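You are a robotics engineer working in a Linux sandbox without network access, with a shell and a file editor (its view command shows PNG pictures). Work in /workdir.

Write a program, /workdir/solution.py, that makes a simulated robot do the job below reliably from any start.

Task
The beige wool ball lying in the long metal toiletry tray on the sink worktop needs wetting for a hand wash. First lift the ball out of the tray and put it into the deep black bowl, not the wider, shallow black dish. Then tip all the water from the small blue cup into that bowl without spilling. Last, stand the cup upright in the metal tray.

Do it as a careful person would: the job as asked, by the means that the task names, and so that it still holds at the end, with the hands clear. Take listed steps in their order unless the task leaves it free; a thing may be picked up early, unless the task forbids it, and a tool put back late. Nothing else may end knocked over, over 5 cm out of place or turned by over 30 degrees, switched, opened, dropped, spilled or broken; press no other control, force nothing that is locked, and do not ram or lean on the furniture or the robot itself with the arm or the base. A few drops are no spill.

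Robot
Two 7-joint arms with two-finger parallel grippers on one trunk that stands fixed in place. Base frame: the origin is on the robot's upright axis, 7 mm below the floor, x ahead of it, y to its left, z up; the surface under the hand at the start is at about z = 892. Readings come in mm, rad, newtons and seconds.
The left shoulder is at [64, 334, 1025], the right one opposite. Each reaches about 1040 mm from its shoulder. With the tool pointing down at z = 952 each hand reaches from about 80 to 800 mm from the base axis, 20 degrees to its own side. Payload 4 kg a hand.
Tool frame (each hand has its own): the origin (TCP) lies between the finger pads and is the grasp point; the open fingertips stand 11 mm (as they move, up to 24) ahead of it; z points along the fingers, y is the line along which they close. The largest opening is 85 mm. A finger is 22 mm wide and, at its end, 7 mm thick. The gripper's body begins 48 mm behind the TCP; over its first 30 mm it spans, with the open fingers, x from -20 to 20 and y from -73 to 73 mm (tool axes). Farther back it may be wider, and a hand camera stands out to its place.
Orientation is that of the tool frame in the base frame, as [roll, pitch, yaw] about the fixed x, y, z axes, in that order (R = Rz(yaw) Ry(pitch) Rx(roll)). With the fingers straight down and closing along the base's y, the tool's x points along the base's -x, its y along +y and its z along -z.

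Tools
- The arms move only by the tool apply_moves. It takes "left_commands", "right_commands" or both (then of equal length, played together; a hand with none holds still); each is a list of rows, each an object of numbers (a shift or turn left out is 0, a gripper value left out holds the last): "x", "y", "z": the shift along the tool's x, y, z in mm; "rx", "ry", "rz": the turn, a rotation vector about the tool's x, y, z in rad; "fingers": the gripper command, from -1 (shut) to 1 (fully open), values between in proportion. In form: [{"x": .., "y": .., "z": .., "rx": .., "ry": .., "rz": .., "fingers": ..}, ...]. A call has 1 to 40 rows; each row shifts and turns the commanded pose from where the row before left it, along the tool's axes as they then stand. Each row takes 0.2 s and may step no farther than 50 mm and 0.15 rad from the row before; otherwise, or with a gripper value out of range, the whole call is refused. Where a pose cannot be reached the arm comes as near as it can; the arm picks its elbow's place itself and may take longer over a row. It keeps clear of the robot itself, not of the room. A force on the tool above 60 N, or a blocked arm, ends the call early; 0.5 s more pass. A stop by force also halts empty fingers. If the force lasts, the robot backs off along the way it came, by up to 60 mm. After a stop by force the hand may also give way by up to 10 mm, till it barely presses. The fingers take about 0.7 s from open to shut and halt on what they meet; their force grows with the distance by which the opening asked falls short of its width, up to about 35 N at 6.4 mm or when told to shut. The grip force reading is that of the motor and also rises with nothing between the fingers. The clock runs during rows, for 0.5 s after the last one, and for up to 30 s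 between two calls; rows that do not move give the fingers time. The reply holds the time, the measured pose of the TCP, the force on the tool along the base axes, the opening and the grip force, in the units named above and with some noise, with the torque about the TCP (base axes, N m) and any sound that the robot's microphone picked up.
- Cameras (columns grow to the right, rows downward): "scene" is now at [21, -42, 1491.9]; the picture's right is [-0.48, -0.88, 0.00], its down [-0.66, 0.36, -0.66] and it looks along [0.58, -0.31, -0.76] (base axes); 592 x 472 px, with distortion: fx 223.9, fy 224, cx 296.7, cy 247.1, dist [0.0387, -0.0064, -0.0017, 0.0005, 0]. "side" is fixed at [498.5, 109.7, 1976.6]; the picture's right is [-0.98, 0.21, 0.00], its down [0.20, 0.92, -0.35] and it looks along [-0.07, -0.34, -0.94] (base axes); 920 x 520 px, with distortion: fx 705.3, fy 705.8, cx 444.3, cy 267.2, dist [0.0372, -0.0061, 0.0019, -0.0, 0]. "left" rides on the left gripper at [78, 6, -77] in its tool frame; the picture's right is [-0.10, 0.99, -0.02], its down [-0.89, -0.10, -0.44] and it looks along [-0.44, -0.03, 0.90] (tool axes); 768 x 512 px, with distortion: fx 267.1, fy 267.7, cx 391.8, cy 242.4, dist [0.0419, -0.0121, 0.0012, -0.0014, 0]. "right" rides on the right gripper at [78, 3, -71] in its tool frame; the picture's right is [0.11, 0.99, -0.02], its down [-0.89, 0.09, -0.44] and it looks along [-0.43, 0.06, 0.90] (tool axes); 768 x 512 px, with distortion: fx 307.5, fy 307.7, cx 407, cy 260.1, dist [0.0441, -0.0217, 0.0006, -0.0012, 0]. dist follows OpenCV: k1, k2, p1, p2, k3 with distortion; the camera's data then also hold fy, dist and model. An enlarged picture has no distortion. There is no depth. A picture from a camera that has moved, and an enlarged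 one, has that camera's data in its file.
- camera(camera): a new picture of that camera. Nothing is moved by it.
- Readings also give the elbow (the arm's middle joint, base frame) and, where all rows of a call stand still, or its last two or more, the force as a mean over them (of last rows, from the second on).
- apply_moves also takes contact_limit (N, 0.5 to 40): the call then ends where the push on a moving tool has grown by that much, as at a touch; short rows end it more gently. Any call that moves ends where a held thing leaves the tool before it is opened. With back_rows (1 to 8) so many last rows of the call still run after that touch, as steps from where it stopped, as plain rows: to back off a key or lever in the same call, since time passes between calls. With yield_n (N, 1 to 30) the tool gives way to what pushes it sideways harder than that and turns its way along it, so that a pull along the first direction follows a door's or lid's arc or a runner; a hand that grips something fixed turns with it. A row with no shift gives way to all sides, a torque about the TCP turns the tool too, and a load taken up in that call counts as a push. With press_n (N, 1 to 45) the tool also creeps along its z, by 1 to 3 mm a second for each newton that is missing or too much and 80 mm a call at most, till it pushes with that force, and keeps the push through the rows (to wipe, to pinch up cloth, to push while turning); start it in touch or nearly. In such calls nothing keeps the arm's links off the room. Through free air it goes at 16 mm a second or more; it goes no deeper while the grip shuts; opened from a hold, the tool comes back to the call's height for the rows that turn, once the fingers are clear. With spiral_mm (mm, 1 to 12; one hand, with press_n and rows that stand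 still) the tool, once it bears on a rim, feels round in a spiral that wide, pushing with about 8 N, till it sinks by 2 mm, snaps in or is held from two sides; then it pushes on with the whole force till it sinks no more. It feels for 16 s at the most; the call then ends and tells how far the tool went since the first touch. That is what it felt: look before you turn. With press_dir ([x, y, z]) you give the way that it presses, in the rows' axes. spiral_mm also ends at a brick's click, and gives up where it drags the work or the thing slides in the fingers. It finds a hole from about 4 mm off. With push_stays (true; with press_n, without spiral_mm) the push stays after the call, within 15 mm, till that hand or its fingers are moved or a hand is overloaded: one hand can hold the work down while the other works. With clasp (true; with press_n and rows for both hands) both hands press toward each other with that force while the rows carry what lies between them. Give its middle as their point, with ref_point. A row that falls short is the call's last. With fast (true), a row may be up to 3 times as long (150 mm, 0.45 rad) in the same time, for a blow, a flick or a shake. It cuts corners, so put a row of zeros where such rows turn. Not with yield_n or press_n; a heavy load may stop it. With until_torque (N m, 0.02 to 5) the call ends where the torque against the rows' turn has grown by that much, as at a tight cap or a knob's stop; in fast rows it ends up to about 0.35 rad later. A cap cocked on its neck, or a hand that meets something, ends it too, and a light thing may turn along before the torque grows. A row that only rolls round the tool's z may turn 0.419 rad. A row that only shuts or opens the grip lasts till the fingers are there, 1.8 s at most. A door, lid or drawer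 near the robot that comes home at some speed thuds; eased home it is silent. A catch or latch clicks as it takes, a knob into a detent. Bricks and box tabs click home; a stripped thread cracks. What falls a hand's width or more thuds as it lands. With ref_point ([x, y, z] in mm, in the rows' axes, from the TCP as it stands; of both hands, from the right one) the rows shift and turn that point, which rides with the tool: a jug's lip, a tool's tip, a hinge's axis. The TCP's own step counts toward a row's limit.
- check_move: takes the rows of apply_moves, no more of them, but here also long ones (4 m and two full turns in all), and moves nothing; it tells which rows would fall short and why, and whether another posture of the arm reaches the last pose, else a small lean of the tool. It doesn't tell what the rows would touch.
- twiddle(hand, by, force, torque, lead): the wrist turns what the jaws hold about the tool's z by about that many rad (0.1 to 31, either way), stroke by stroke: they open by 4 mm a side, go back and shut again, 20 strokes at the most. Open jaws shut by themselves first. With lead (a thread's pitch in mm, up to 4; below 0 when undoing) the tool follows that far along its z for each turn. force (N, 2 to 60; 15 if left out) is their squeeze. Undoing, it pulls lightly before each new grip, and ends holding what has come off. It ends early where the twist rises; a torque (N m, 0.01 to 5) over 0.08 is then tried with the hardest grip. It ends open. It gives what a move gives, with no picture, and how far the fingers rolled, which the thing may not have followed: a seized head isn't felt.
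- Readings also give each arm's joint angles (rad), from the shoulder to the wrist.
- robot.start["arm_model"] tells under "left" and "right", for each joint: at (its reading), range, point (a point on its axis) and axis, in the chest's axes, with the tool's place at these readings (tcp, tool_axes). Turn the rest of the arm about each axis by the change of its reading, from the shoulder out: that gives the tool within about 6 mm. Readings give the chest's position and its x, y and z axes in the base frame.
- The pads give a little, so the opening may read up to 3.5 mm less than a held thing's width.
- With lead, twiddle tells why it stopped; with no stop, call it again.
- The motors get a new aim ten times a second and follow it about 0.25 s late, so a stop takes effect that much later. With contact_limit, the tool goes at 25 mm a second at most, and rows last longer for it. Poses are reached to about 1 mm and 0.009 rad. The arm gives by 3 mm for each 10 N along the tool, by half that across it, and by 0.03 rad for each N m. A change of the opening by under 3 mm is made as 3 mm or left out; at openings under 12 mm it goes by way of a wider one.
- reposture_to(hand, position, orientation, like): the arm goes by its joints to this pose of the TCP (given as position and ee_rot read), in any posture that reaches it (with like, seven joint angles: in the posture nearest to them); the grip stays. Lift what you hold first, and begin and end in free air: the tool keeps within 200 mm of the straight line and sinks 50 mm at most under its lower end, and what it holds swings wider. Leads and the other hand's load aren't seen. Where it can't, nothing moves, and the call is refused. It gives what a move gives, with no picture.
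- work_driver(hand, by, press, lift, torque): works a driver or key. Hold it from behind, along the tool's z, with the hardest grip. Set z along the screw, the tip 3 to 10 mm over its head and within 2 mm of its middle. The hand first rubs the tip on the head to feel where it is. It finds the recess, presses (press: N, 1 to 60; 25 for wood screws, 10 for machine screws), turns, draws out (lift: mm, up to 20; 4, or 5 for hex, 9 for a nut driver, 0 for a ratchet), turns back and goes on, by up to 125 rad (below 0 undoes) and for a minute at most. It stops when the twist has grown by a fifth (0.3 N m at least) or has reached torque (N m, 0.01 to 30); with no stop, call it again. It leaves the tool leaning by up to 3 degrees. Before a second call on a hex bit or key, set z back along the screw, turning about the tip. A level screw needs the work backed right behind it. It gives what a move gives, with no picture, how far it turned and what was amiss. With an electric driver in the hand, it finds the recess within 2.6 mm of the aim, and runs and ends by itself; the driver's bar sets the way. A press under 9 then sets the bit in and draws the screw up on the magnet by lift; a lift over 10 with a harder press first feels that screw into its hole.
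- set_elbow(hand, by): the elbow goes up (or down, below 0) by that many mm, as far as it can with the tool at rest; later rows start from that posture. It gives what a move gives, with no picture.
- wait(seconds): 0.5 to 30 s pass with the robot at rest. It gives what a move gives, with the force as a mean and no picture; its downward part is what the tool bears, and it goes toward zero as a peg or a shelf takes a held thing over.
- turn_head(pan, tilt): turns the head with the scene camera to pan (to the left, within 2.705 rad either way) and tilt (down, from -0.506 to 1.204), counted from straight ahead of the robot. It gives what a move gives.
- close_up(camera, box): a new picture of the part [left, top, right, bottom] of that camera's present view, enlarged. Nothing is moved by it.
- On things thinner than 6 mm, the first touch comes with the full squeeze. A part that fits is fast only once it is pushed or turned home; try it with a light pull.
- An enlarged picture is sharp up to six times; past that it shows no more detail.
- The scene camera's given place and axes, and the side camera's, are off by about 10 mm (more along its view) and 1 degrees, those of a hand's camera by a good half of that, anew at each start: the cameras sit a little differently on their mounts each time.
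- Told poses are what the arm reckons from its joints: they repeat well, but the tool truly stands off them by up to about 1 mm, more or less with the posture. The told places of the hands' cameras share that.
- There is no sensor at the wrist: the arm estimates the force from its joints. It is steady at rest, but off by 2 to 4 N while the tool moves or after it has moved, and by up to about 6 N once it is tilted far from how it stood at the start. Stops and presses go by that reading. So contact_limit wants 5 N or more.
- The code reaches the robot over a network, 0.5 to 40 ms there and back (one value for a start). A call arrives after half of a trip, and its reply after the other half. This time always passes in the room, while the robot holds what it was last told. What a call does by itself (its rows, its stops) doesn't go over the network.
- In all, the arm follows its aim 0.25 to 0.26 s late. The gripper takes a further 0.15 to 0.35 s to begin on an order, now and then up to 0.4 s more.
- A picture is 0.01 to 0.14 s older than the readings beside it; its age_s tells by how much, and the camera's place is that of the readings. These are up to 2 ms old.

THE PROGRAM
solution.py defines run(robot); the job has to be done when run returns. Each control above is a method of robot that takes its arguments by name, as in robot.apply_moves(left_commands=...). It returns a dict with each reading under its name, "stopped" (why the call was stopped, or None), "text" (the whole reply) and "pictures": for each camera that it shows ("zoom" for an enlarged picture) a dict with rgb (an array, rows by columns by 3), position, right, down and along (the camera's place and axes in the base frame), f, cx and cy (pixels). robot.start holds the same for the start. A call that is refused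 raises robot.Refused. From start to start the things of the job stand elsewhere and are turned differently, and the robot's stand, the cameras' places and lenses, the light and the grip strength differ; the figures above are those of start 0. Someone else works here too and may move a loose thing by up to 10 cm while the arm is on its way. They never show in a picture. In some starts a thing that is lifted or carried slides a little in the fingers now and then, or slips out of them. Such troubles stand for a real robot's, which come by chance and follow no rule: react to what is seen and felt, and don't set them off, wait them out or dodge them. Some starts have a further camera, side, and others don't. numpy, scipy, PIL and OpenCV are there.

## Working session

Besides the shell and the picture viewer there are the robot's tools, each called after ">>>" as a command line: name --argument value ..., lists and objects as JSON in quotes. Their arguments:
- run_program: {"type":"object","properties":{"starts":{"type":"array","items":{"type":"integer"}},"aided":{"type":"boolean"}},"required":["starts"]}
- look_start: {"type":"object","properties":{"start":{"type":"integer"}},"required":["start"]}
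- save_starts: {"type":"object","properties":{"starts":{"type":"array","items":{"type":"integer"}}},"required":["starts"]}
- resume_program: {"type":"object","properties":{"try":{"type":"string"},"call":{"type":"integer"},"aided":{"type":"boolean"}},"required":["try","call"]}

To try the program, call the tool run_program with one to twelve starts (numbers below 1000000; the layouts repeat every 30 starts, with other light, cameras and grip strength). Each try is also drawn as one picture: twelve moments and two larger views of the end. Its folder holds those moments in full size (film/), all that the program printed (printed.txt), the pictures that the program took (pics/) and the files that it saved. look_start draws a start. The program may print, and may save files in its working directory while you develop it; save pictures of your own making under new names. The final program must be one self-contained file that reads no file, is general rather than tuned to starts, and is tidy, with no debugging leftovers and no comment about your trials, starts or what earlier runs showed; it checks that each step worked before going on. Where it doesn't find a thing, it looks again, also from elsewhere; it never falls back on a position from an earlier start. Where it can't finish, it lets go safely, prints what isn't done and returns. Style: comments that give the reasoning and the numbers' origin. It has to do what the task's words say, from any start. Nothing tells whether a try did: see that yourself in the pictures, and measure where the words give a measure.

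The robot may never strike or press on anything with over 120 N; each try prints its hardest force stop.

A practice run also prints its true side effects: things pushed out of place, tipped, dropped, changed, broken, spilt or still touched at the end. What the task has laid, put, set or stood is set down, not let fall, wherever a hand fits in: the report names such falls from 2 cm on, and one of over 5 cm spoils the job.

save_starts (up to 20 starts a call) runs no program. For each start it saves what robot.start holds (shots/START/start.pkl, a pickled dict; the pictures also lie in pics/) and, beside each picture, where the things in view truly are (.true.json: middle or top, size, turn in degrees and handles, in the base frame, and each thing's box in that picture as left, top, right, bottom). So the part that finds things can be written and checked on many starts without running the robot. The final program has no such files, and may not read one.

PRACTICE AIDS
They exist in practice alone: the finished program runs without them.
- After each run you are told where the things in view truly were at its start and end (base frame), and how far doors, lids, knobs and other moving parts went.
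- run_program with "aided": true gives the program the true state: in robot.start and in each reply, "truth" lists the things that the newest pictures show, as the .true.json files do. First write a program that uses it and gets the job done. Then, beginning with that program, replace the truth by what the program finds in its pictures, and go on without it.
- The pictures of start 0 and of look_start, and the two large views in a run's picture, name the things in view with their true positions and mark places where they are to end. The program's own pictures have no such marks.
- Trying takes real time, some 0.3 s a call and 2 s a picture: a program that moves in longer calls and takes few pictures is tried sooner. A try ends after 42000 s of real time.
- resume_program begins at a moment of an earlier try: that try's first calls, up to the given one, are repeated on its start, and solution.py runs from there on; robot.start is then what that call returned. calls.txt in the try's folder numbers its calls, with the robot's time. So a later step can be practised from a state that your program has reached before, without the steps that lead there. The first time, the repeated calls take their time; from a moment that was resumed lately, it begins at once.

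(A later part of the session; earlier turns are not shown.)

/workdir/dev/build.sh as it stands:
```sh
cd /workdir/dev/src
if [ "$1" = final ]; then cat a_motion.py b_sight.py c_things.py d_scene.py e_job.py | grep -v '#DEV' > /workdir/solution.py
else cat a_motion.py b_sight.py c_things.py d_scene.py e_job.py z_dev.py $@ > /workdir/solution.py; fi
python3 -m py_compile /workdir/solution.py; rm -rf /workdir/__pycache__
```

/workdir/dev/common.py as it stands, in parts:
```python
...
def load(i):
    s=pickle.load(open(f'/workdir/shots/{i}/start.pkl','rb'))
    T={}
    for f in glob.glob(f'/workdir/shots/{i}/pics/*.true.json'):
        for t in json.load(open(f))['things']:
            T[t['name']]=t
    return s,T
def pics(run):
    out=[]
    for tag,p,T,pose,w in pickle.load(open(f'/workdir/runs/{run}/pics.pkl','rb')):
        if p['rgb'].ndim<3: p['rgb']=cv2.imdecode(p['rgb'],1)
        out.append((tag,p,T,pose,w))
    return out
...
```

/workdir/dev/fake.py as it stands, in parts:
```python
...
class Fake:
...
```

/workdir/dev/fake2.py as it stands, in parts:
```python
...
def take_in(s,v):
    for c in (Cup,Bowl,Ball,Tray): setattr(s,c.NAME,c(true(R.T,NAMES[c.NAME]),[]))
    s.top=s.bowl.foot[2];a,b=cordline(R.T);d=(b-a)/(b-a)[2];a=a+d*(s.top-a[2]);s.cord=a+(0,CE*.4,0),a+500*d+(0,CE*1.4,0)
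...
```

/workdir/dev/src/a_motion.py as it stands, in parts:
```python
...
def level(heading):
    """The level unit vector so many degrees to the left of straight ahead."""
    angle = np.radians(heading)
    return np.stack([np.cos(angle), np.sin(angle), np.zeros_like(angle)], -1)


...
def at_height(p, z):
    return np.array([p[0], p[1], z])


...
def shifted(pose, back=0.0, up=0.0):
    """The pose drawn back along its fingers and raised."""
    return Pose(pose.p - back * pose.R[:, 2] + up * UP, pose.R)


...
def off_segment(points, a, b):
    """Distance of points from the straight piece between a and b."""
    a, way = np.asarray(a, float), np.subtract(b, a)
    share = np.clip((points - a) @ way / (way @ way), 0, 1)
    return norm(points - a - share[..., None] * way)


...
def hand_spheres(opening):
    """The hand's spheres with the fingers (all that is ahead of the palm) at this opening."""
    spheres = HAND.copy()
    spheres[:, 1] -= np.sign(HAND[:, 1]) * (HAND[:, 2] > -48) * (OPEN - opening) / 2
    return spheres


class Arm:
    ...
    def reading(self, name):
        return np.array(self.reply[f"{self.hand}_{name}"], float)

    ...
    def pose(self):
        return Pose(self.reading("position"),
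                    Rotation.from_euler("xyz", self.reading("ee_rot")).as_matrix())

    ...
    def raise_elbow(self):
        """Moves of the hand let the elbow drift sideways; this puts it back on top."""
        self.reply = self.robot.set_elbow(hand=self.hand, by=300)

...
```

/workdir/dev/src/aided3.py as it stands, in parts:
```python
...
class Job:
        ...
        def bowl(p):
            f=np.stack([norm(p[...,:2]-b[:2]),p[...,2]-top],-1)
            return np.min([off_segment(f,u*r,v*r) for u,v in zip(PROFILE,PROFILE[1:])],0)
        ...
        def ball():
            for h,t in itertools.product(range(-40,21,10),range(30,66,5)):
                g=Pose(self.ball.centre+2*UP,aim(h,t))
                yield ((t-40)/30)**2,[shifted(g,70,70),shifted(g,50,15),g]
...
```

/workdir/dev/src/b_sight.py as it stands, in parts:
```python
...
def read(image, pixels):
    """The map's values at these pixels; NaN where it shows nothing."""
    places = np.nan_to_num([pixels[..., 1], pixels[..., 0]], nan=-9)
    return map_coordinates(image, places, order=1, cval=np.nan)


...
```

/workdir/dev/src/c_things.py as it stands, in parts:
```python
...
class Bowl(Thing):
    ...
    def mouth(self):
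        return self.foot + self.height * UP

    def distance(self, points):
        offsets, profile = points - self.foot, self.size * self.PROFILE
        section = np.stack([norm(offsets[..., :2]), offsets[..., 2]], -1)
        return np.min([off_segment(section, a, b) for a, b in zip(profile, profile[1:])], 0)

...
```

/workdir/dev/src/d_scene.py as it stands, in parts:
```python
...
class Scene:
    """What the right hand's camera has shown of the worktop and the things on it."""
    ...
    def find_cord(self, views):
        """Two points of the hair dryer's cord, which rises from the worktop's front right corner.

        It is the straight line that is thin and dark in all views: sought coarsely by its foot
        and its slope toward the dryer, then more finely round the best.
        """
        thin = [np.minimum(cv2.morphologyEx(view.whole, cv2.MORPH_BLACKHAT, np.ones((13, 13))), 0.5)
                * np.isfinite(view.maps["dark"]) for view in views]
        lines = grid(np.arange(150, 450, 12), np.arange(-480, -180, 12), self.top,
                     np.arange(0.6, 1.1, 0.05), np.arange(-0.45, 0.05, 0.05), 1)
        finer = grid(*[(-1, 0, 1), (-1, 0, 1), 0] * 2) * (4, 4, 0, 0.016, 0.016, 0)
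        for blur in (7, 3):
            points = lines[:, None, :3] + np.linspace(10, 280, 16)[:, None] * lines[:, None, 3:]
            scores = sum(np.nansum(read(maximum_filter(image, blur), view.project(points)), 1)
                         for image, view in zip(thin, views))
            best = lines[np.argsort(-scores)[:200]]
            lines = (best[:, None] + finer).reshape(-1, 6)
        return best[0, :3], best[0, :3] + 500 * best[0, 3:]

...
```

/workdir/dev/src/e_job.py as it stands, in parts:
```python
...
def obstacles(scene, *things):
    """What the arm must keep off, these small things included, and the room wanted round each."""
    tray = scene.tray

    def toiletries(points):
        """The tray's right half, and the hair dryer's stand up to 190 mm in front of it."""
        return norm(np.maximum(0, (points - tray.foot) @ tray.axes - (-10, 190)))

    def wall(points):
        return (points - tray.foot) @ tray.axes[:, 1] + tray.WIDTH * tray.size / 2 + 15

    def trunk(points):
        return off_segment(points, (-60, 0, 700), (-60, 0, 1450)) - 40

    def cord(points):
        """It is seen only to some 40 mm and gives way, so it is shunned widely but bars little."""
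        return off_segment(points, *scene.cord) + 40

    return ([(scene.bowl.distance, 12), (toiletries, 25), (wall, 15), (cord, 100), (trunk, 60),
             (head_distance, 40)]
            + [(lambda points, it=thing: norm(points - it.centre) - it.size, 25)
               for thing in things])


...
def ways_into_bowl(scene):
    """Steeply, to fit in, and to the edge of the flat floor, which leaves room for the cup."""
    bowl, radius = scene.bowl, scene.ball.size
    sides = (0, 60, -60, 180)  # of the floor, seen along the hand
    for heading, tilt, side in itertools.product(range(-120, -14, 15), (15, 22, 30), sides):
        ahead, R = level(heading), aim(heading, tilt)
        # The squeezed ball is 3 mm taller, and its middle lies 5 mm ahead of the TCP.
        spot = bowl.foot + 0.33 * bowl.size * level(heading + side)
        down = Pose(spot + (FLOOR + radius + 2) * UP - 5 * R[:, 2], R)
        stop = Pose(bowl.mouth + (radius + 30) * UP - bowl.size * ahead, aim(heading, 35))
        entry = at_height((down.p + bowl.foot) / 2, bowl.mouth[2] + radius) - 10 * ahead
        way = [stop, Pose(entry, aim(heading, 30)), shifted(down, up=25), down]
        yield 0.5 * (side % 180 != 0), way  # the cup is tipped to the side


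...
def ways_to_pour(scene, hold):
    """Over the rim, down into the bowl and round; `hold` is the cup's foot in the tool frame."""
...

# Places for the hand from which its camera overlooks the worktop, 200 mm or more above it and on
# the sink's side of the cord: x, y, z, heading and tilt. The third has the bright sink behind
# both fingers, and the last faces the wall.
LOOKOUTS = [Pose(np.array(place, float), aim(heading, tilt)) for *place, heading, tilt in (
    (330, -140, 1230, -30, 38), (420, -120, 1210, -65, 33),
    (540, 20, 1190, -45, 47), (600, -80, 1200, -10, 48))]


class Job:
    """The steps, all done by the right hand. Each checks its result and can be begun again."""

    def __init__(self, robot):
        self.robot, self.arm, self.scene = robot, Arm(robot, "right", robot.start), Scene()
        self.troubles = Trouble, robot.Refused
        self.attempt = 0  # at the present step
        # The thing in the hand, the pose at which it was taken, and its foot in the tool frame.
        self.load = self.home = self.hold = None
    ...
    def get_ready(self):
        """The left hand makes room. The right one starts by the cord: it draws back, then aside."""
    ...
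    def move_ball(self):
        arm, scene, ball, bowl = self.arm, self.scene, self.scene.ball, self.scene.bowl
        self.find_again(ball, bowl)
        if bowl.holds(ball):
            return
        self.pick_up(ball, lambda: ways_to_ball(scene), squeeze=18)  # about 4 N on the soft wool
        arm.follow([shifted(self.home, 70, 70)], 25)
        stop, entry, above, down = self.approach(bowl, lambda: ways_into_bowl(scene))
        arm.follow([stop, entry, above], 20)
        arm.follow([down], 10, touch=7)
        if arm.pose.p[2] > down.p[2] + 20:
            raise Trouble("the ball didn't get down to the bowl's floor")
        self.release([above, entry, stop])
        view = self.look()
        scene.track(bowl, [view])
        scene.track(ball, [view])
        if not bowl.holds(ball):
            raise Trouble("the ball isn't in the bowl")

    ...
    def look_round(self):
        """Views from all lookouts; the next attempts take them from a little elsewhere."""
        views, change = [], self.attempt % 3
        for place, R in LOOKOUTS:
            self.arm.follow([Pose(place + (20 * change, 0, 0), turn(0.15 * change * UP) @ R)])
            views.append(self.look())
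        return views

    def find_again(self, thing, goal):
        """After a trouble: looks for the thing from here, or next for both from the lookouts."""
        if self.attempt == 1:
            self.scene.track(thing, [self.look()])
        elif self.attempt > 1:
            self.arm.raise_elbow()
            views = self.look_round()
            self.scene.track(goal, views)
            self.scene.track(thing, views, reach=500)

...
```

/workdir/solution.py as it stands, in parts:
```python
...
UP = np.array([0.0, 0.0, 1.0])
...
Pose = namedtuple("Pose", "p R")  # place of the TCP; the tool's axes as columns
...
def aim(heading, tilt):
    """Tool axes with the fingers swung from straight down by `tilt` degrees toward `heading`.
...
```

View /workdir/dev/z.png

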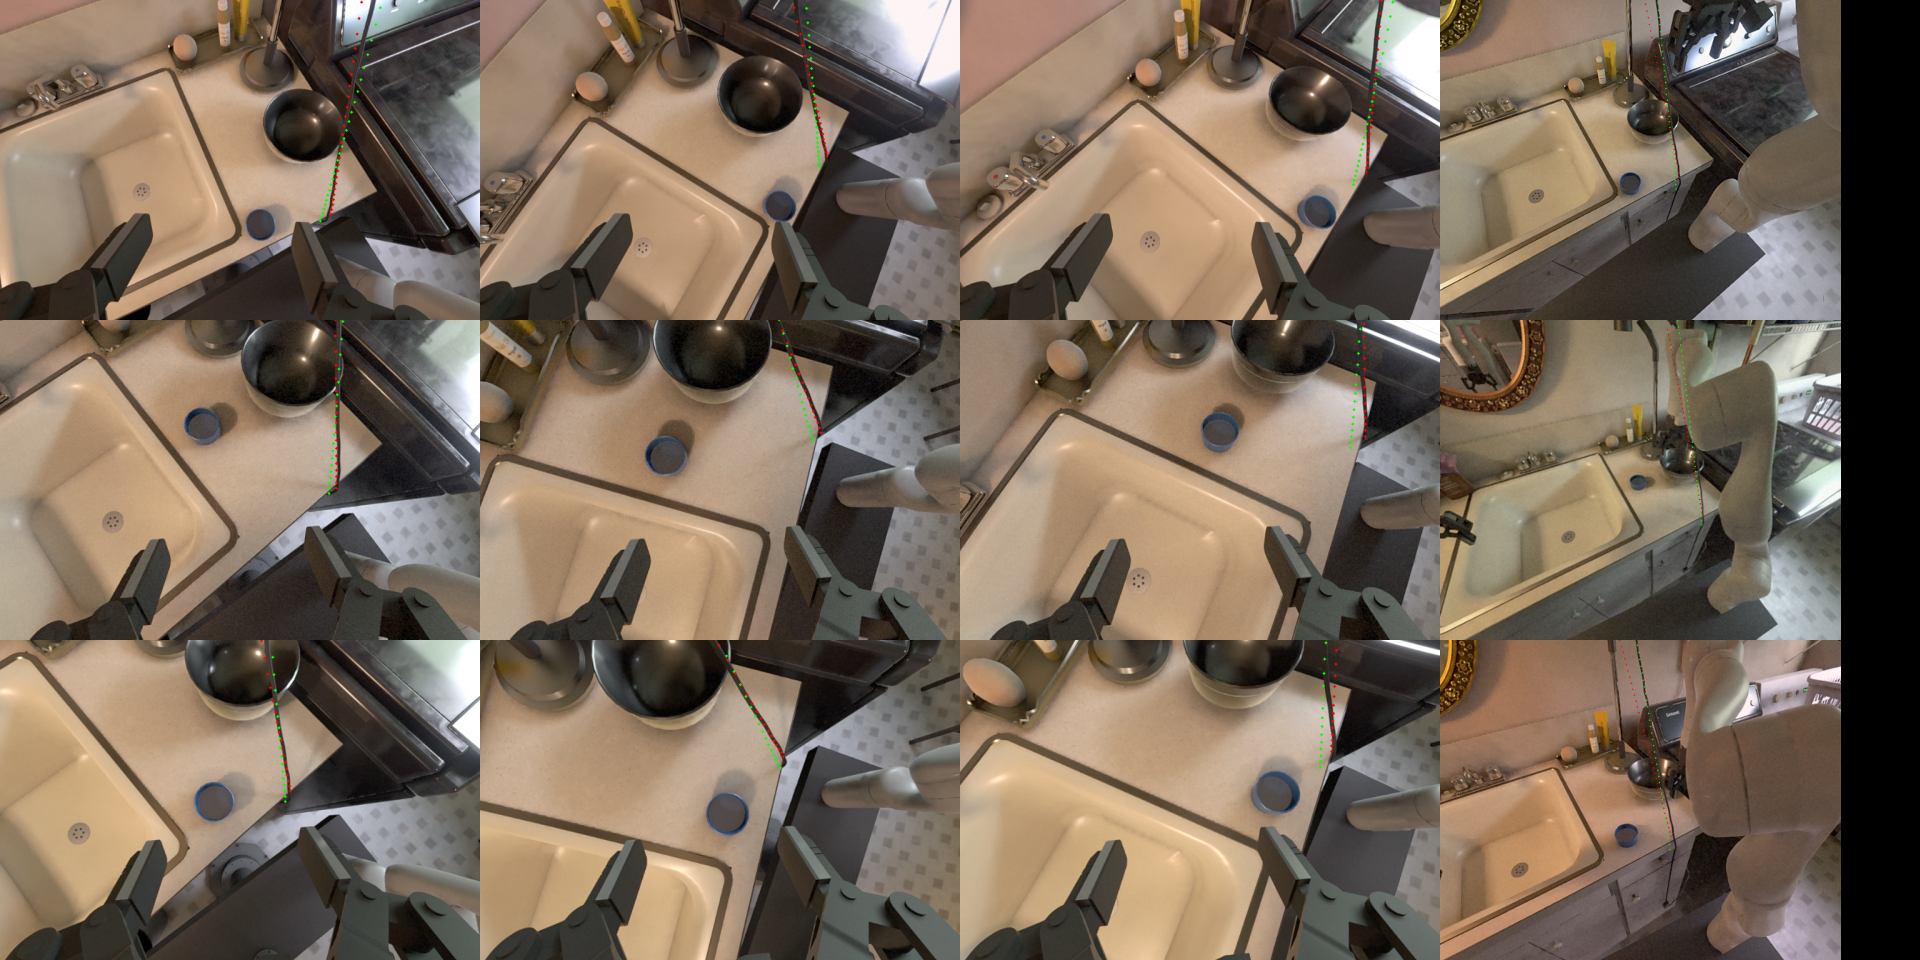

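```bash
cd /workdir/dev; python3 - <<'E'
s=open('src/e_job.py').read()
a=s.index("# Places for the hand");b=s.index("class Job")
s=s[:a]+'''# Places for the hand from which its camera overlooks the worktop, 200 mm or more above it and on
# the sink's side of the cord: x, y, z, heading and tilt.
LOOKOUTS = [Pose(np.array(place, float), aim(heading, tilt)) for *place, heading, tilt in (
    (330, -140, 1230, -30, 38), (420, -120, 1210, -65, 33),  # down at the worktop's front
    (440, -150, 1220, -50, 72), (560, -20, 1190, -58, 72),  # across at the cord
    (540, 20, 1190, -45, 47),  # with the bright sink behind both fingers
    (600, -80, 1200, -10, 48))]  # toward the wall


'''+s[b:]
s=s.replace('''        stop = Pose(bowl.mouth + (radius + 30) * UP - bowl.size * ahead, aim(heading, 35))
        entry = at_height((down.p + bowl.foot) / 2, bowl.mouth[2] + radius) - 10 * ahead
        way = [stop, Pose(entry, aim(heading, 30)), shifted(down, up=25), down]
''','''        # The hand comes in flatter than it ends, so that its camera stays behind the cord.
        stop = Pose(bowl.mouth + (radius + 30) * UP - bowl.size * ahead, aim(heading, 35))
        entry = Pose(bowl.mouth + 20 * UP - 15 * ahead, aim(heading, 40))
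        way = [stop, entry, shifted(down, up=20), down]
''').replace("down.p[2] + 20:","down.p[2] + 15:")
open('src/e_job.py','w').write(s)
s=open('src/d_scene.py').read()
s=s.replace("np.linspace(10, 280, 16)","np.linspace(50, 350, 16)")
open('src/d_scene.py','w').write(s)
E
CE=0 python3 fake2.py 0 1 3 6 10 12 15 18;CE=15 python3 fake2.py 1 3 6 12; cat > /tmp/a.py <<'E'
import sys;sys.path.insert(0,'/workdir/dev')
import fake2
from fake2 import *
fake2.R=R=Fake(g,0);j=Job(R);j.get_ready();a=j.arm
Job.look=lambda s:print(a.pose.p,a.reading('joint angles'))
for j.attempt in range(4): j.look_round();print()
E
python3 /tmp/a.py
```

```text
  0 h -30 n 58/96 b170 t 46 c160 z123 p0.78 | h -75 n 40/96 b 10 t 71 c 85 z141 p0.52 | h -70 n  4/12 b 16 t226 c 50 z 77 p0.17 | h -75 n   5/7 b  7 t110 c 72 z 54 p0.20 | h -40 n  9/13 b 52 t 35 c156 z 81 p0.20
  1 h -30 n 58/96 b206 t 46 c179 z122 p0.78 | h-105 n 40/96 b 10 t 65 c  4 z141 p0.52 | h -90 n  9/12 b 58 t 80 c 84 z 77 p0.17 | h -60 n   5/7 b  9 t 59 c  7 z 74 p0.22 | h -40 n  9/13 b 67 t 35 c 93 z 81 p0.46
  3 h -20 n 32/96 b183 t 30 c151 z 97 p0.53 | h -90 n 35/96 b 12 t 53 c -6 z114 p0.40 | h -50 n  9/12 b 51 t101 c 53 z 77 p0.34 | h -60 n   6/7 b 11 t 59 c  8 z 92 p0.53 | h -25 n 10/13 b 71 t 35 c 74 z 81 p0.58
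  6 h   0 n 20/96 b123 t 39 c 95 z 64 p0.43 | h -60 n 30/96 b 12 t 48 c -9 z 88 p0.49 | h -50 n  9/12 b 49 t181 c 24 z 77 p0.29 | h -30 n   5/7 b 12 t 99 c-11 z 96 p0.38 | h -15 n  6/13 b 59 t 34 c 24 z 57 p0.35
 10 h -40 n 63/96 b177 t 27 c171 z121 p0.71 | h -75 n 28/96 b  9 t 59 c 17 z140 p0.35 | h-110 n  7/12 b 35 t140 c 59 z 77 p0.11 | h -75 n   4/7 b  7 t 34 c 36 z 49 p0.15 | h -40 n  8/13 b 68 t 33 c140 z 81 p0.48
 12 h -20 n 48/96 b173 t 48 c143 z116 p0.91 | h -45 n 40/96 b 12 t 67 c -9 z144 p0.39 | h -50 n  7/12 b 50 t230 c  6 z 77 p0.16 | h -45 n   4/7 b  8 t113 c -2 z 67 p0.20 | h -25 n 10/13 b 62 t 35 c 54 z 81 p0.32
 15 h -30 n 53/96 b181 t 33 c191 z122 p0.79 | h -60 n 32/96 b 10 t 59 c 14 z140 p0.36 | h -60 n 10/12 b 59 t181 c 74 z 77 p0.34 | h -60 n   5/7 b  4 t 75 c 34 z 46 p0.41 | h -40 n  8/13 b 63 t 34 c124 z 81 p0.54
 18 h -10 n 29/96 b128 t 42 c119 z 73 p0.60 | h -90 n 35/96 b 13 t 50 c  8 z 91 p0.30 | h -40 n  8/12 b 50 t161 c103 z 77 p0.26 | h -60 n   6/7 b 12 t100 c 29 z 98 p0.39 | h -30 n  9/13 b 62 t 37 c111 z 66 p0.43
  1 h -30 n 58/96 b206 t 46 c179 z122 p0.78 | h-120 n 40/96 b 10 t 46 c -2 z141 p0.36 | h -90 n  9/12 b 58 t 50 c 80 z 77 p0.12 | h -60 n   5/7 b  7 t 59 c  8 z 74 p0.17 | h -40 n  9/13 b 67 t 35 c 93 z 81 p0.46
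  3 h -20 n 32/96 b183 t 30 c151 z 97 p0.53 | h -60 n 35/96 b 12 t 53 c-15 z114 p0.53 | h -50 n  9/12 b 51 t150 c 30 z 77 p0.54 | h -60 n   6/7 b  6 t 72 c 16 z 60 p0.56 | h -25 n 10/13 b 71 t 35 c 74 z 81 p0.58
  6 h   0 n 20/96 b123 t 39 c 95 z 64 p0.43 | h -60 n 30/96 b 12 t 48 c -9 z 88 p0.49 | h -50 n  9/12 b 49 t181 c 24 z 77 p0.29 | h -30 n   5/7 b 12 t 99 c-11 z 96 p0.38 | h -15 n  6/13 b 59 t 34 c 24 z 57 p0.35
 12 h -20 n 48/96 b173 t 48 c143 z116 p0.91 | h -75 n 40/96 b 12 t 67 c -9 z140 p0.58 | h -50 n  8/12 b 50 t171 c 53 z 77 p0.23 | h -60 n   6/7 b  5 t102 c  8 z 63 p0.31 | h -30 n 10/13 b 69 t 36 c 79 z 81 p0.48
[ 330. -140. 1230.] [ 1.33 -0.02  0.11  1.5   0.67  1.75 -1.65]
[ 420. -120. 1210.] [ 1.08  0.38  0.32  1.04  0.45  1.92 -1.79]
[ 440. -150. 1220.] [ 1.35  0.37  0.32  1.54  1.05  1.75 -1.98]
[ 560.  -20. 1190.] [ 1.11  0.96  0.37  0.57  0.96  1.93 -1.61]
[ 540.   20. 1190.] [ 1.06  0.78  0.18  0.54  0.72  1.87 -1.5 ]
[ 600.  -80. 1200.] [ 0.79  0.27  0.06  1.37  0.73  1.04 -1.14]

[ 350. -140. 1230.] [ 1.04 -0.07 -0.1   1.55  0.66  1.61 -1.47]
[ 440. -120. 1210.] [ 0.91  0.34  0.05  1.07  0.56  1.85 -1.72]
[ 460. -150. 1220.] [ 1.15  0.29  0.04  1.64  1.17  1.69 -2.  ]
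[ 580.  -20. 1190.] [ 1.06  0.84  0.12  0.8   1.15  1.8  -1.72]
[ 560.   20. 1190.] [ 0.96  0.7  -0.08  0.7   0.89  1.74 -1.5 ]
[ 620.  -80. 1200.] [ 0.49  0.26 -0.23  1.39  0.74  0.93 -1.  ]

[ 370. -140. 1230.] [ 0.64 -0.12 -0.36  1.58  0.58  1.44 -1.24]
[ 460. -120. 1210.] [ 0.66  0.33 -0.32  1.11  0.68  1.81 -1.67]
[ 480. -150. 1220.] [ 0.85  0.23 -0.31  1.74  1.29  1.61 -2.  ]
[ 600.  -20. 1190.] [ 0.91  0.75 -0.22  0.98  1.37  1.75 -1.79]
[ 580.   20. 1190.] [ 0.78  0.65 -0.43  0.83  1.08  1.67 -1.49]
[ 640.  -80. 1200.] [ 0.09  0.31 -0.67  1.39  0.79  0.86 -0.86]

[ 330. -140. 1230.] [ 0.41 -0.   -0.79  1.48  0.66  1.74 -1.64]
[ 427.54 -111.21 1207.46] [ 0.55  0.44 -0.63  1.01  0.78  2.04 -2.04]
[ 440. -150. 1220.] [ 0.75  0.43 -0.57  1.52  1.25  2.04 -2.12]
[ 570.45  -12.31 1188.82] [ 0.96  0.97 -0.22  0.56  1.42  2.04 -1.68]
[ 540.   20. 1190.] [ 0.9   0.82 -0.43  0.52  1.18  2.   -1.59]
[ 600.  -80. 1200.] [ 0.29  0.34 -0.67  1.35  1.01  1.2  -1.29]
```

```bash
cd /workdir/dev; python3 - <<'E'
s=open('src/e_job.py').read()
s=s.replace("(560, -20, 1190, -58, 72)","(570, -30, 1190, -54, 72)")
s=s.replace('''            self.arm.raise_elbow()
            views = self.look_round()''','''            views = self.look_round()''')
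s=s.replace('''        views, change = [], self.attempt % 3
''','''        views, change = [], self.attempt % 3
        self.arm.raise_elbow()
''').replace("(scene.bowl.distance, 12)","(scene.bowl.distance, 9)")
open('src/e_job.py','w').write(s)
E
cat > /tmp/a.py <<'E'
import sys;sys.path.insert(0,'/workdir/dev')
import fake2
from fake2 import *
fake2.CE=0
for i in (1,6,12):
    fake2.R=R=Fake(g,i);S=Scene();S.take_in(0);print(i)
    S.ball.numbers[:3]=S.bowl.foot+.3*S.bowl.size*level(-75)+3.5*UP
    H=hand_spheres(2*S.ball.size)
    for (c,w),k in zip(ways_to_pour(S,(4*level(0)-24*UP)@aim(0,55)),range(-105,-14,15)):
        P=np.array([p.p+H[:,:3]@p.R.T for p in w]);d=off_segment(P,*S.cord)-H[:,3];b=(S.bowl.distance(P)-H[:,3]).min()
        if k in(-90,-75,-60,-30): print('  ',k,round(c,1),d.min(1)[[0,1,2,6,10,14,18,22,26]].round(),'bowl',b.round(),INFO[k])
E
python3 /tmp/a.py
```

```text
1
   -90 1.5 [145.  61.  75.  53.  35.  56.  74.  99.  87.] bowl 6.0 [ 2. 28.  6.]
   -75 0.4 [121.  44.  55.  34.  22.  41.  52.  74.  70.] bowl 10.0 [ 1. 31. 12.]
   -60 -0.3 [95. 32. 39. 24. 21. 34. 44. 63. 57.] bowl 7.0 [-3. 32. 17.]
   -30 -0.9 [44. -9. -7. -0. 11.  1.  4.  7. -3.] bowl 14.0 [-9. 35. 24.]
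6
   -90 0.9 [127.  38.  52.  45.  28.  40.  54.  77.  92.] bowl 6.0 [ 0. 31.  7.]
   -75 0.2 [101.  31.  42.  31.  13.  22.  32.  59.  66.] bowl 6.0 [-2. 33.  9.]
   -60 -0.4 [71. 12. 29. 14. 24. 15. 20. 37. 42.] bowl 8.0 [-4. 35. 18.]
   -30 -1.5 [ 22.  -6.   6. -10.  -8.  -3.  -2.  -6.  -1.] bowl 13.0 [-18.  29.  36.]
12
   -90 0.9 [133.  52.  58.  42.  26.  47.  58.  84.  84.] bowl 6.0 [ 0. 30.  7.]
   -75 0.2 [108.  30.  39.  25.  19.  25.  35.  55.  56.] bowl 12.0 [ 1. 33. 13.]
   -60 -0.4 [81. 17. 28. 15. 16. 17. 26. 44. 42.] bowl 8.0 [-4. 35. 18.]
   -30 -1.4 [36. -4.  9.  9.  2.  8. -7.  2. -7.] bowl 12.0 [-18.  29.  36.]
```

```bash
cd /workdir/dev; python3 - <<'E'
s=open('src/e_job.py').read()
s=s.replace('''        """It is seen only to some 40 mm and gives way, so it is shunned widely but bars little."""
        return off_segment(points, *scene.cord) + 40
''','''        """It may hang right over the bowl, but it gives: a brush costs much, yet isn't barred."""
        return off_segment(points, *scene.cord) + 40
''').replace("(cord, 100)","(cord, 75)")
open('src/e_job.py','w').write(s)
E
CE=0 python3 fake2.py 1 3 6 12;CE=15 python3 fake2.py 6 12; bash build.sh; wc /workdir/solution.py
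```

```text
  1 h -30 n 59/96 b206 t 46 c179 z122 p0.78 | h-105 n 40/96 b 10 t 65 c  4 z141 p0.52 | h -90 n  9/12 b 58 t 80 c 84 z 77 p0.15 | h -60 n   5/7 b  9 t 59 c  7 z 74 p0.20 | h -40 n  9/13 b 67 t 35 c 93 z 81 p0.46
  3 h -20 n 32/96 b184 t 30 c152 z 97 p0.53 | h -90 n 35/96 b 12 t 53 c -6 z114 p0.40 | h -50 n  9/12 b 51 t101 c 53 z 77 p0.35 | h -60 n   6/7 b 11 t 59 c  8 z 92 p0.54 | h -25 n 10/13 b 71 t 35 c 74 z 81 p0.56
  6 h   0 n 20/96 b124 t 39 c 96 z 64 p0.43 | h -60 n 30/96 b 12 t 48 c -9 z 88 p0.49 | h -40 n  8/12 b 49 t181 c 24 z 77 p0.38 | h -60 n   5/7 b  6 t 86 c 11 z 63 p0.42 | h -10 n  6/13 b 70 t 29 c 68 z 66 p0.43
 12 h -20 n 48/96 b174 t 48 c143 z116 p0.91 | h-105 n 40/96 b  6 t 67 c  1 z134 p0.32 | h -50 n  8/12 b 50 t104 c 65 z 77 p0.22 | h-105 n   5/7 b  4 t 58 c 25 z 70 p0.01 | h -35 n 10/13 b 70 t 38 c131 z 81 p0.00
  6 h   0 n 20/96 b124 t 39 c 96 z 64 p0.43 | h -60 n 30/96 b 12 t 48 c -9 z 88 p0.49 | h -40 n  8/12 b 49 t181 c 24 z 77 p0.38 | h -60 n   5/7 b  6 t 86 c 11 z 63 p0.42 | h -10 n  6/13 b 70 t 29 c 68 z 66 p0.43
 12 h -20 n 48/96 b174 t 48 c143 z116 p0.91 | h -75 n 40/96 b 12 t 67 c -9 z140 p0.59 | h -50 n  8/12 b 50 t171 c 53 z 77 p0.23 | h -60 n   6/7 b  5 t102 c  8 z 63 p0.32 | h -30 n 10/13 b 69 t 36 c 79 z 81 p0.49
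 1097  6751 53360 /workdir/solution.py
```

>>> run_program --starts '[0,6]' --aided true

```text
start 0: the program ran to its end; ended at 139 s after 77 calls; force stops 0; side effects: none; picture: runs/023_start0/film.png
truly, at the start (base frame, mm): wool dryer ball middle [801.0, -220.0, 928.0], turned -75.0 degrees; black bowl middle [416.0, -239.0, 933.0], turned 94.0 degrees; detergent cup middle [262.0, -272.0, 907.0], turned 138.0 degrees; silver tray middle [796.0, -310.0, 900.0], turned 178.0 degrees; hair dryer cord middle [325.0, -371.0, 916.0]; hair dryer switch middle [624.0, -381.0, 1464.0], slid to 0.0 (shut 0.0, open 23.0); hair dryer stand middle [649.0, -382.0, 1166.0], turned 177.0 degrees; hair dryer middle [662.0, -373.0, 1460.0], turned 160.0 degrees
truly, at the end (base frame, mm): wool dryer ball middle [421.0, -261.0, 929.0], turned -120.0 degrees; black bowl middle [416.0, -239.0, 933.0], turned 94.0 degrees; detergent cup middle [796.0, -243.0, 910.0], turned 168.0 degrees; silver tray middle [796.0, -310.0, 900.0], turned 178.0 degrees; faucet spout middle [782.0, 125.0, 990.0], turned to 0.0 degrees (shut -40.0, open 40.0); hair dryer middle [662.0, -373.0, 1460.0], turned 160.0 degrees; hair dryer stand middle [649.0, -382.0, 1166.0], turned 177.0 degrees; cold tap middle [837.0, 68.0, 932.0], turned to 0.0 degrees (shut 0.0, open 120.0); hair oil bottle middle [787.0, -338.0, 970.0], turned -112.0 degrees; hair dryer switch middle [624.0, -381.0, 1464.0], slid to 0.0 (shut 0.0, open 23.0); hand cream tube middle [798.0, -397.0, 986.0], turned -128.0 degrees
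truly, parts that move: hair dryer switch slides from 0 (shut) to 23 (open) mm: 0 at the start, 0 to 0 on the way, 0 at the end; faucet spout turns from -40 (shut) to 40 (open) degrees: 0 at the start, 0 to 0 on the way, 0 at the end; cold tap turns from 0 (shut) to 120 (open) degrees: 0 at the start, 0 to 0 on the way, 0 at the end; hot tap turns from 0 (shut) to 120 (open) degrees: 0 at the start, 0 to 0 on the way, 0 at the end; hair drawer slides from 0 (shut) to 360 (open) mm: 0 at the start, 0 to 0 on the way, 0 at the end
Trouble: a move was stopped: stopped in row 6 (right hand): the held thing left the tool; the commanded pose is now the measured one
The job is done.

start 6: the program ran to its end; ended at 139 s after 79 calls; force stops 0; side effects: hair dryer cord was pushed out of place; picture: runs/023_start6/film.png
truly, at the start (base frame, mm): wool dryer ball middle [937.0, -70.0, 1014.0], turned 0.0 degrees; black bowl middle [575.0, -333.0, 1019.0], turned 15.0 degrees; detergent cup middle [398.0, -146.0, 990.0], turned -118.0 degrees; silver tray middle [946.0, -166.0, 984.0], turned -171.0 degrees; hair dryer cord middle [452.0, -302.0, 1000.0]; hair drawer middle [546.0, -220.0, 836.0], slid to 0.0 (shut 0.0, open 393.0); hair dryer stand middle [804.0, -262.0, 1274.0], turned -174.0 degrees
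truly, at the end (base frame, mm): wool dryer ball middle [586.0, -365.0, 1016.0], turned -74.0 degrees; black bowl middle [575.0, -333.0, 1019.0], turned 15.0 degrees; detergent cup middle [936.0, -93.0, 995.0], turned -82.0 degrees; silver tray middle [946.0, -166.0, 984.0], turned -171.0 degrees; hair dryer stand middle [804.0, -261.0, 1274.0], turned -174.0 degrees; hair dryer cord middle [408.0, -222.0, 969.0]; hair drawer middle [546.0, -220.0, 836.0], slid to 0.0 (shut 0.0, open 393.0); hair oil bottle middle [943.0, -199.0, 1051.0], turned -101.0 degrees; hair dryer switch middle [730.0, -192.0, 1598.0], slid to 0.0 (shut 0.0, open 25.0); hand cream tube middle [967.0, -259.0, 1073.0], turned -116.0 degrees
truly, parts that move: hair drawer slides from 0 (shut) to 393 (open) mm: 0 at the start, 0 to 0 on the way, 0 at the end; faucet spout turns from -40 (shut) to 40 (open) degrees: 0 at the start, 0 to 0 on the way, 0 at the end; cold tap turns from 0 (shut) to 120 (open) degrees: 0 at the start, 0 to 0 on the way, 0 at the end; washing machine power button slides from 0 (shut) to 4 (open) mm: -0 at the start, -0 to -0 on the way, -0 at the end; hair dryer switch slides from 0 (shut) to 25 (open) mm: 0 at the start, 0 to 0 on the way, 0 at the end
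Trouble: a move was stopped: stopped in row 6 (right hand): the held thing left the tool; the commanded pose is now the measured one
The job is done.
```

```bash
cd /workdir/dev; cat ../runs/023_start6/log.txt; cat > cordlog.py <<'E'
from common import *
import sys
for run in sys.argv[1:]:
    last=None
    for k,d in enumerate(pickle.load(open(f'/workdir/runs/{run}/pics.pkl','rb'))):
        c=d[2].get('hair dryer cord')
        if c and c!=last: print(run,k,d[0],c['centre'],c['corners'][1:])
        last=c
E
python3 cordlog.py 023_start6
```

```text
  plan: #2 of 4/5 cost 0.9 head -16 tilt 0 room [121.] play 0.16 miss 0.0 travel 0.4
  plan: #0 of 5/5 cost 1.0 head -39 tilt 0 room [85.] play 0.18 miss 0.0 travel 0.7
  plan: #0 of 3/5 cost 2.1 head 22 tilt 0 room [81.] play 0.13 miss 0.0 travel 1.1
== get_ready True t 16.3 cpu 0.1 top None
0 survey.look_round 18.4 w 85.3 0.1 F [0.5 0.8 0.2] p [ 330. -140. 1230.]
1 survey.look_round 20.9 w 85.3 0.2 F [-0.8 -1.2  2.2] p [ 421. -120. 1209.]
2 survey.look_round 23.5 w 85.3 0.0 F [1.3 0.5 1.1] p [ 440. -149. 1220.]
3 survey.look_round 25.9 w 85.3 0.0 F [-0.3 -0.4  0.7] p [ 571.  -31. 1190.]
4 survey.look_round 28.0 w 85.3 0.1 F [-0.2  0.2  1.5] p [ 539.   21. 1190.]
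5 survey.look_round 30.5 w 85.3 0.0 F [0.9 0.  0.9] p [ 599.  -81. 1200.]
fingers [0.79 0.8 ] [ 0. -3.  3.]
== survey True t 30.5 cpu 5.6 top 970.69922337372
   ball [943.8 -70.7 974.2  36.8] 0.80 [ 6.8 -0.7 -4.1] bowl [ 575.9 -334.2  970.7   97.1] 0.55 [ 0.9 -1.2 -3.7] cup [ 398.8 -146.4  970.7   36.4] 0.94 [ 0.8 -0.4 -3.1] tray [ 958.6 -168.5  970.7  304.7   99.4] 0.67 [12.6 -2.5 -3.9]
  plan: #76 of 18/96 cost 0.5 head 0 tilt 50 room [109.  42.  48. 117. 257. 179. 116.] play 0.35 miss 0.0 travel 1.9
6 move_ball.pick_up.approach 39.5 w 85.3 0.2 F [0.5 1.5 0.2] p [ 891.  -71. 1126.]
  track ball stayed 1.00 [-4.4  0.1  0.   0. ] moved 1.00 [-4.5  0.1  0.   0. ] false 0.53 err [ 2.3 -0.6 -4.1]
  plan: #0 of 1/1 cost 0.2 head 0 tilt 50 room [116.  42.  52. 121. 266. 354. 124.] play 0.41 miss 0.0 travel 0.6
7 move_ball.pick_up 41.1 w 85.3 0.1 F [-0.8  1.8  0.9] p [ 901.  -70. 1059.]
  track ball stayed 1.00 [-0.9 -0.2  0.   0. ] moved 1.00 [-0.9 -0.2  0.   0. ] false 0.34 err [ 1.4 -0.8 -4.1]
  plan: #40 of 30/96 cost 4.1 head -75 tilt 22 room [ 11.  52. 107.  30. 252. 216.] play 0.35 miss 0.0 travel 2.8
8 move_ball.approach 54.4 w 58.0 4.2 F [-0.6 -0.3  0.2] p [ 550. -240. 1128.]
  track bowl stayed 0.37 [-2.4  2.1  0.   0. ] moved 0.37 [-2.5  2.   0.   0. ] false 0.30 err [-3.   1.7 -2.4]
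  plan: #8 of 5/12 cost 3.7 head -75 tilt 30 room [ 12. 145. 409.  30. 262. 218.] play 0.34 miss 0.0 travel 0.8
9 move_ball 64.3 w 85.3 0.0 F [-0.1 -1.1  1.4] p [ 547. -238. 1127.]
  track bowl stayed 0.45 [-0.6 -1.   0.   0. ] moved 0.45 [-0.6 -1.   0.   0. ] false 0.23 err [-3.6  0.6 -2.4]
  track ball stayed 0.98 [ 10.4 -18.7  -6.9   0. ] moved 0.98 [ 10.4 -18.6  -6.9   0. ] false 0.35 err [ 0.5 -0.3 -4.6]
== move_ball True t 64.3 cpu 1.4 top 972.3909130491217
  plan: #7 of 8/12 cost 0.3 head -40 tilt 55 room [ 51. 161. 421.  89. 133.  92.] play 0.33 miss 0.0 travel 1.6
10 pour.pick_up.approach 68.0 w 85.3 0.1 F [ 0.2 -0.7  0.9] p [ 370. -122. 1130.]
  track cup stayed 1.00 [-0.9 -0.1  0.   0. ] moved 1.00 [-0.9 -0.1  0.   0. ] false 0.16 err [-0.5  0.  -1.5]
  plan: #0 of 1/1 cost 0.1 head -40 tilt 55 room [154. 346. 577. 138. 131.  91.] play 0.37 miss 0.0 travel 0.6
11 pour.pick_up 69.9 w 85.3 0.1 F [ 0.3 -0.8  0.7] p [ 379. -131. 1040.]
  track cup stayed 0.94 [0.8 0.5 0.  0. ] moved 0.94 [0.8 0.5 0.  0. ] false 0.14 err [ 0.4  0.6 -1.5]
12 pour.pick_up 75.2 w 73.3 24.4 F [-0.8  0.6  1.6] p [ 395. -144.  998.]
13 pour.pick_up.check_hold 77.1 w 73.3 24.3 F [-0.8  0.   0.3] p [ 395. -143. 1023.]
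  in hand [ 0.   0.2 -0.4] bare 0.29
  plan: #6 of 5/7 cost 6.7 head -15 tilt 55 room [ 11. 125. 389.  18. 149. 110.] play 0.22 miss 0.0 travel 9.4
TROUBLE a move was stopped: stopped in row 6 (right hand): the held thing left the tool; the commanded pose is now the measured one
14 pour.find_again 82.9 w 85.3 0.1 F [ 0.8 -0.2  1.1] p [ 368. -123. 1130.]
  track cup stayed 0.98 [  4.9   2.3 -76.6   0. ] moved 0.98 [  4.9   2.3 -76.6   0. ] false 0.18 err [ 0.2 -0.5 -0.2]
  plan: #7 of 8/12 cost 0.1 head -40 tilt 55 room [153. 342. 573. 140. 130.  91.] play 0.36 miss 0.0 travel 0.6
15 pour.pick_up.approach 85.3 w 85.3 0.0 F [ 0.5 -0.3  1.1] p [ 374. -121. 1130.]
  track cup stayed 0.98 [-0.  -0.2  0.   0. ] moved 0.98 [-0.  -0.2  0.   0. ] false 0.18 err [ 0.2 -0.7 -0.2]
  plan: #0 of 1/1 cost 0.1 head -40 tilt 55 room [153. 342. 573. 140. 135.  93.] play 0.36 miss 0.0 travel 0.6
16 pour.pick_up 87.2 w 85.3 0.0 F [ 0.2 -0.1  0.6] p [ 384. -129. 1042.]
  track cup stayed 0.98 [ 0.1 -0.   0.   0. ] moved 0.98 [ 0.1 -0.   0.   0. ] false 0.15 err [ 0.4 -0.7 -0.2]
17 pour.pick_up 92.0 w 71.5 19.1 F [0.7 0.8 2.5] p [ 399. -141.  998.]
18 pour.pick_up.check_hold 93.8 w 71.5 19.4 F [-0.1  0.7  0.3] p [ 398. -142. 1023.]
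  in hand [-0.1  0.  -0.2] bare 0.30
  plan: #6 of 5/7 cost 6.8 head -15 tilt 55 room [ 11. 126. 390.  17. 151. 111.] play 0.22 miss 0.0 travel 9.4
19 pour.approach.check_hold 99.8 w 71.5 19.2 F [ 0.   1.1 -0.2] p [ 422. -293. 1119.]
  in hand [ 0.2 -0.   0.8] bare 0.42
20 pour.approach 99.8 w 71.5 19.2 F [ 0.   1.1 -0.2] p [ 422. -293. 1119.]
  track bowl stayed 0.42 [1.5 2.6 0.  0. ] moved 0.43 [1.6 2.5 0.  0. ] false 0.26 err [-0.2  1.7 -0.8]
  plan: #0 of 1/1 cost 5.7 head -15 tilt 46 room [ 11. 124. 388.  20. 238. 190.] play 0.22 miss 0.0 travel 7.7
21 pour.check_hold 120.5 w 71.5 19.4 F [3.3 2.3 1.6] p [ 424. -291. 1117.]
  in hand [ 0.3 -0.2  0.5] bare 1.33
== pour True t 120.5 cpu 2.6 top 973.5472238610595
   drop inside beside [-20.  28.  42.]
  plan: #6 of 6/13 cost 2.0 head -10 tilt 55 room [ 48.  30.  47.  47. 224. 174.] play 0.26 miss 0.0 travel 3.0
22 stand_cup.approach.check_hold 125.1 w 71.2 19.1 F [-0.5  1.8 -0.8] p [ 779.  -64. 1129.]
  in hand [-1.  -0.3  2.3] bare 1.46
23 stand_cup.approach 125.1 w 71.2 19.1 F [-0.5  1.8 -0.8] p [ 779.  -64. 1129.]
  track tray stayed 0.68 [-8.4 -1.   2.8  0.  -0.4] moved 0.68 [-8.4 -0.9  2.8  0.  -0.4] false 0.63 err [ 4.2 -3.4 -1. ]
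  plan: #0 of 1/1 cost 0.2 head -10 tilt 55 room [110.  29.  47. 122. 266. 282.] play 0.49 miss 0.0 travel 1.1
24 stand_cup.check_hold 131.1 w 71.2 18.7 F [0.5 0.2 1.5] p [ 933.  -93. 1000.]
  in hand [-0.7 -0.1  3.4] bare 1.35
25 stand_cup 136.0 w 85.3 0.2 F [-0.2  1.3  0.8] p [ 868.  -81. 1118.]
  track cup stayed 0.93 [ 2.5 -1.8 -2.6  0. ] moved 0.93 [ 2.4 -1.8 -2.6  0. ] false 0.23 err [ 4.8 -2.8 -5. ]
== stand_cup True t 136.0 cpu 0.6 top 973.5472238610595
== step_back True t 139.1 cpu 0.0 top 973.5472238610595
023_start6 0 survey.look_round [452.0, -302.0, 1000.0] [[761.0, -348.0, 1509.0], [314.0, -281.0, 924.0], [316.0, -292.0, 432.0]]
023_start6 9 move_ball [451.0, -315.0, 1002.0] [[756.0, -349.0, 1515.0], [316.0, -300.0, 924.0], [317.0, -303.0, 432.0]]
023_start6 19 pour.approach.check_hold [451.0, -319.0, 1002.0] [[755.0, -348.0, 1515.0], [316.0, -298.0, 924.0], [317.0, -303.0, 432.0]]
023_start6 21 pour.check_hold [367.0, -278.0, 1046.0] [[647.0, -228.0, 1521.0], [645.0, -226.0, 1514.0], [292.0, -280.0, 983.0]]
023_start6 22 stand_cup.approach.check_hold [408.0, -220.0, 969.0] [[656.0, -235.0, 1509.0], [292.0, -198.0, 914.0], [320.0, -266.0, 390.0]]
023_start6 23 stand_cup.approach [409.0, -221.0, 969.0] [[656.0, -235.0, 1509.0], [292.0, -198.0, 914.0], [321.0, -269.0, 391.0]]
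```

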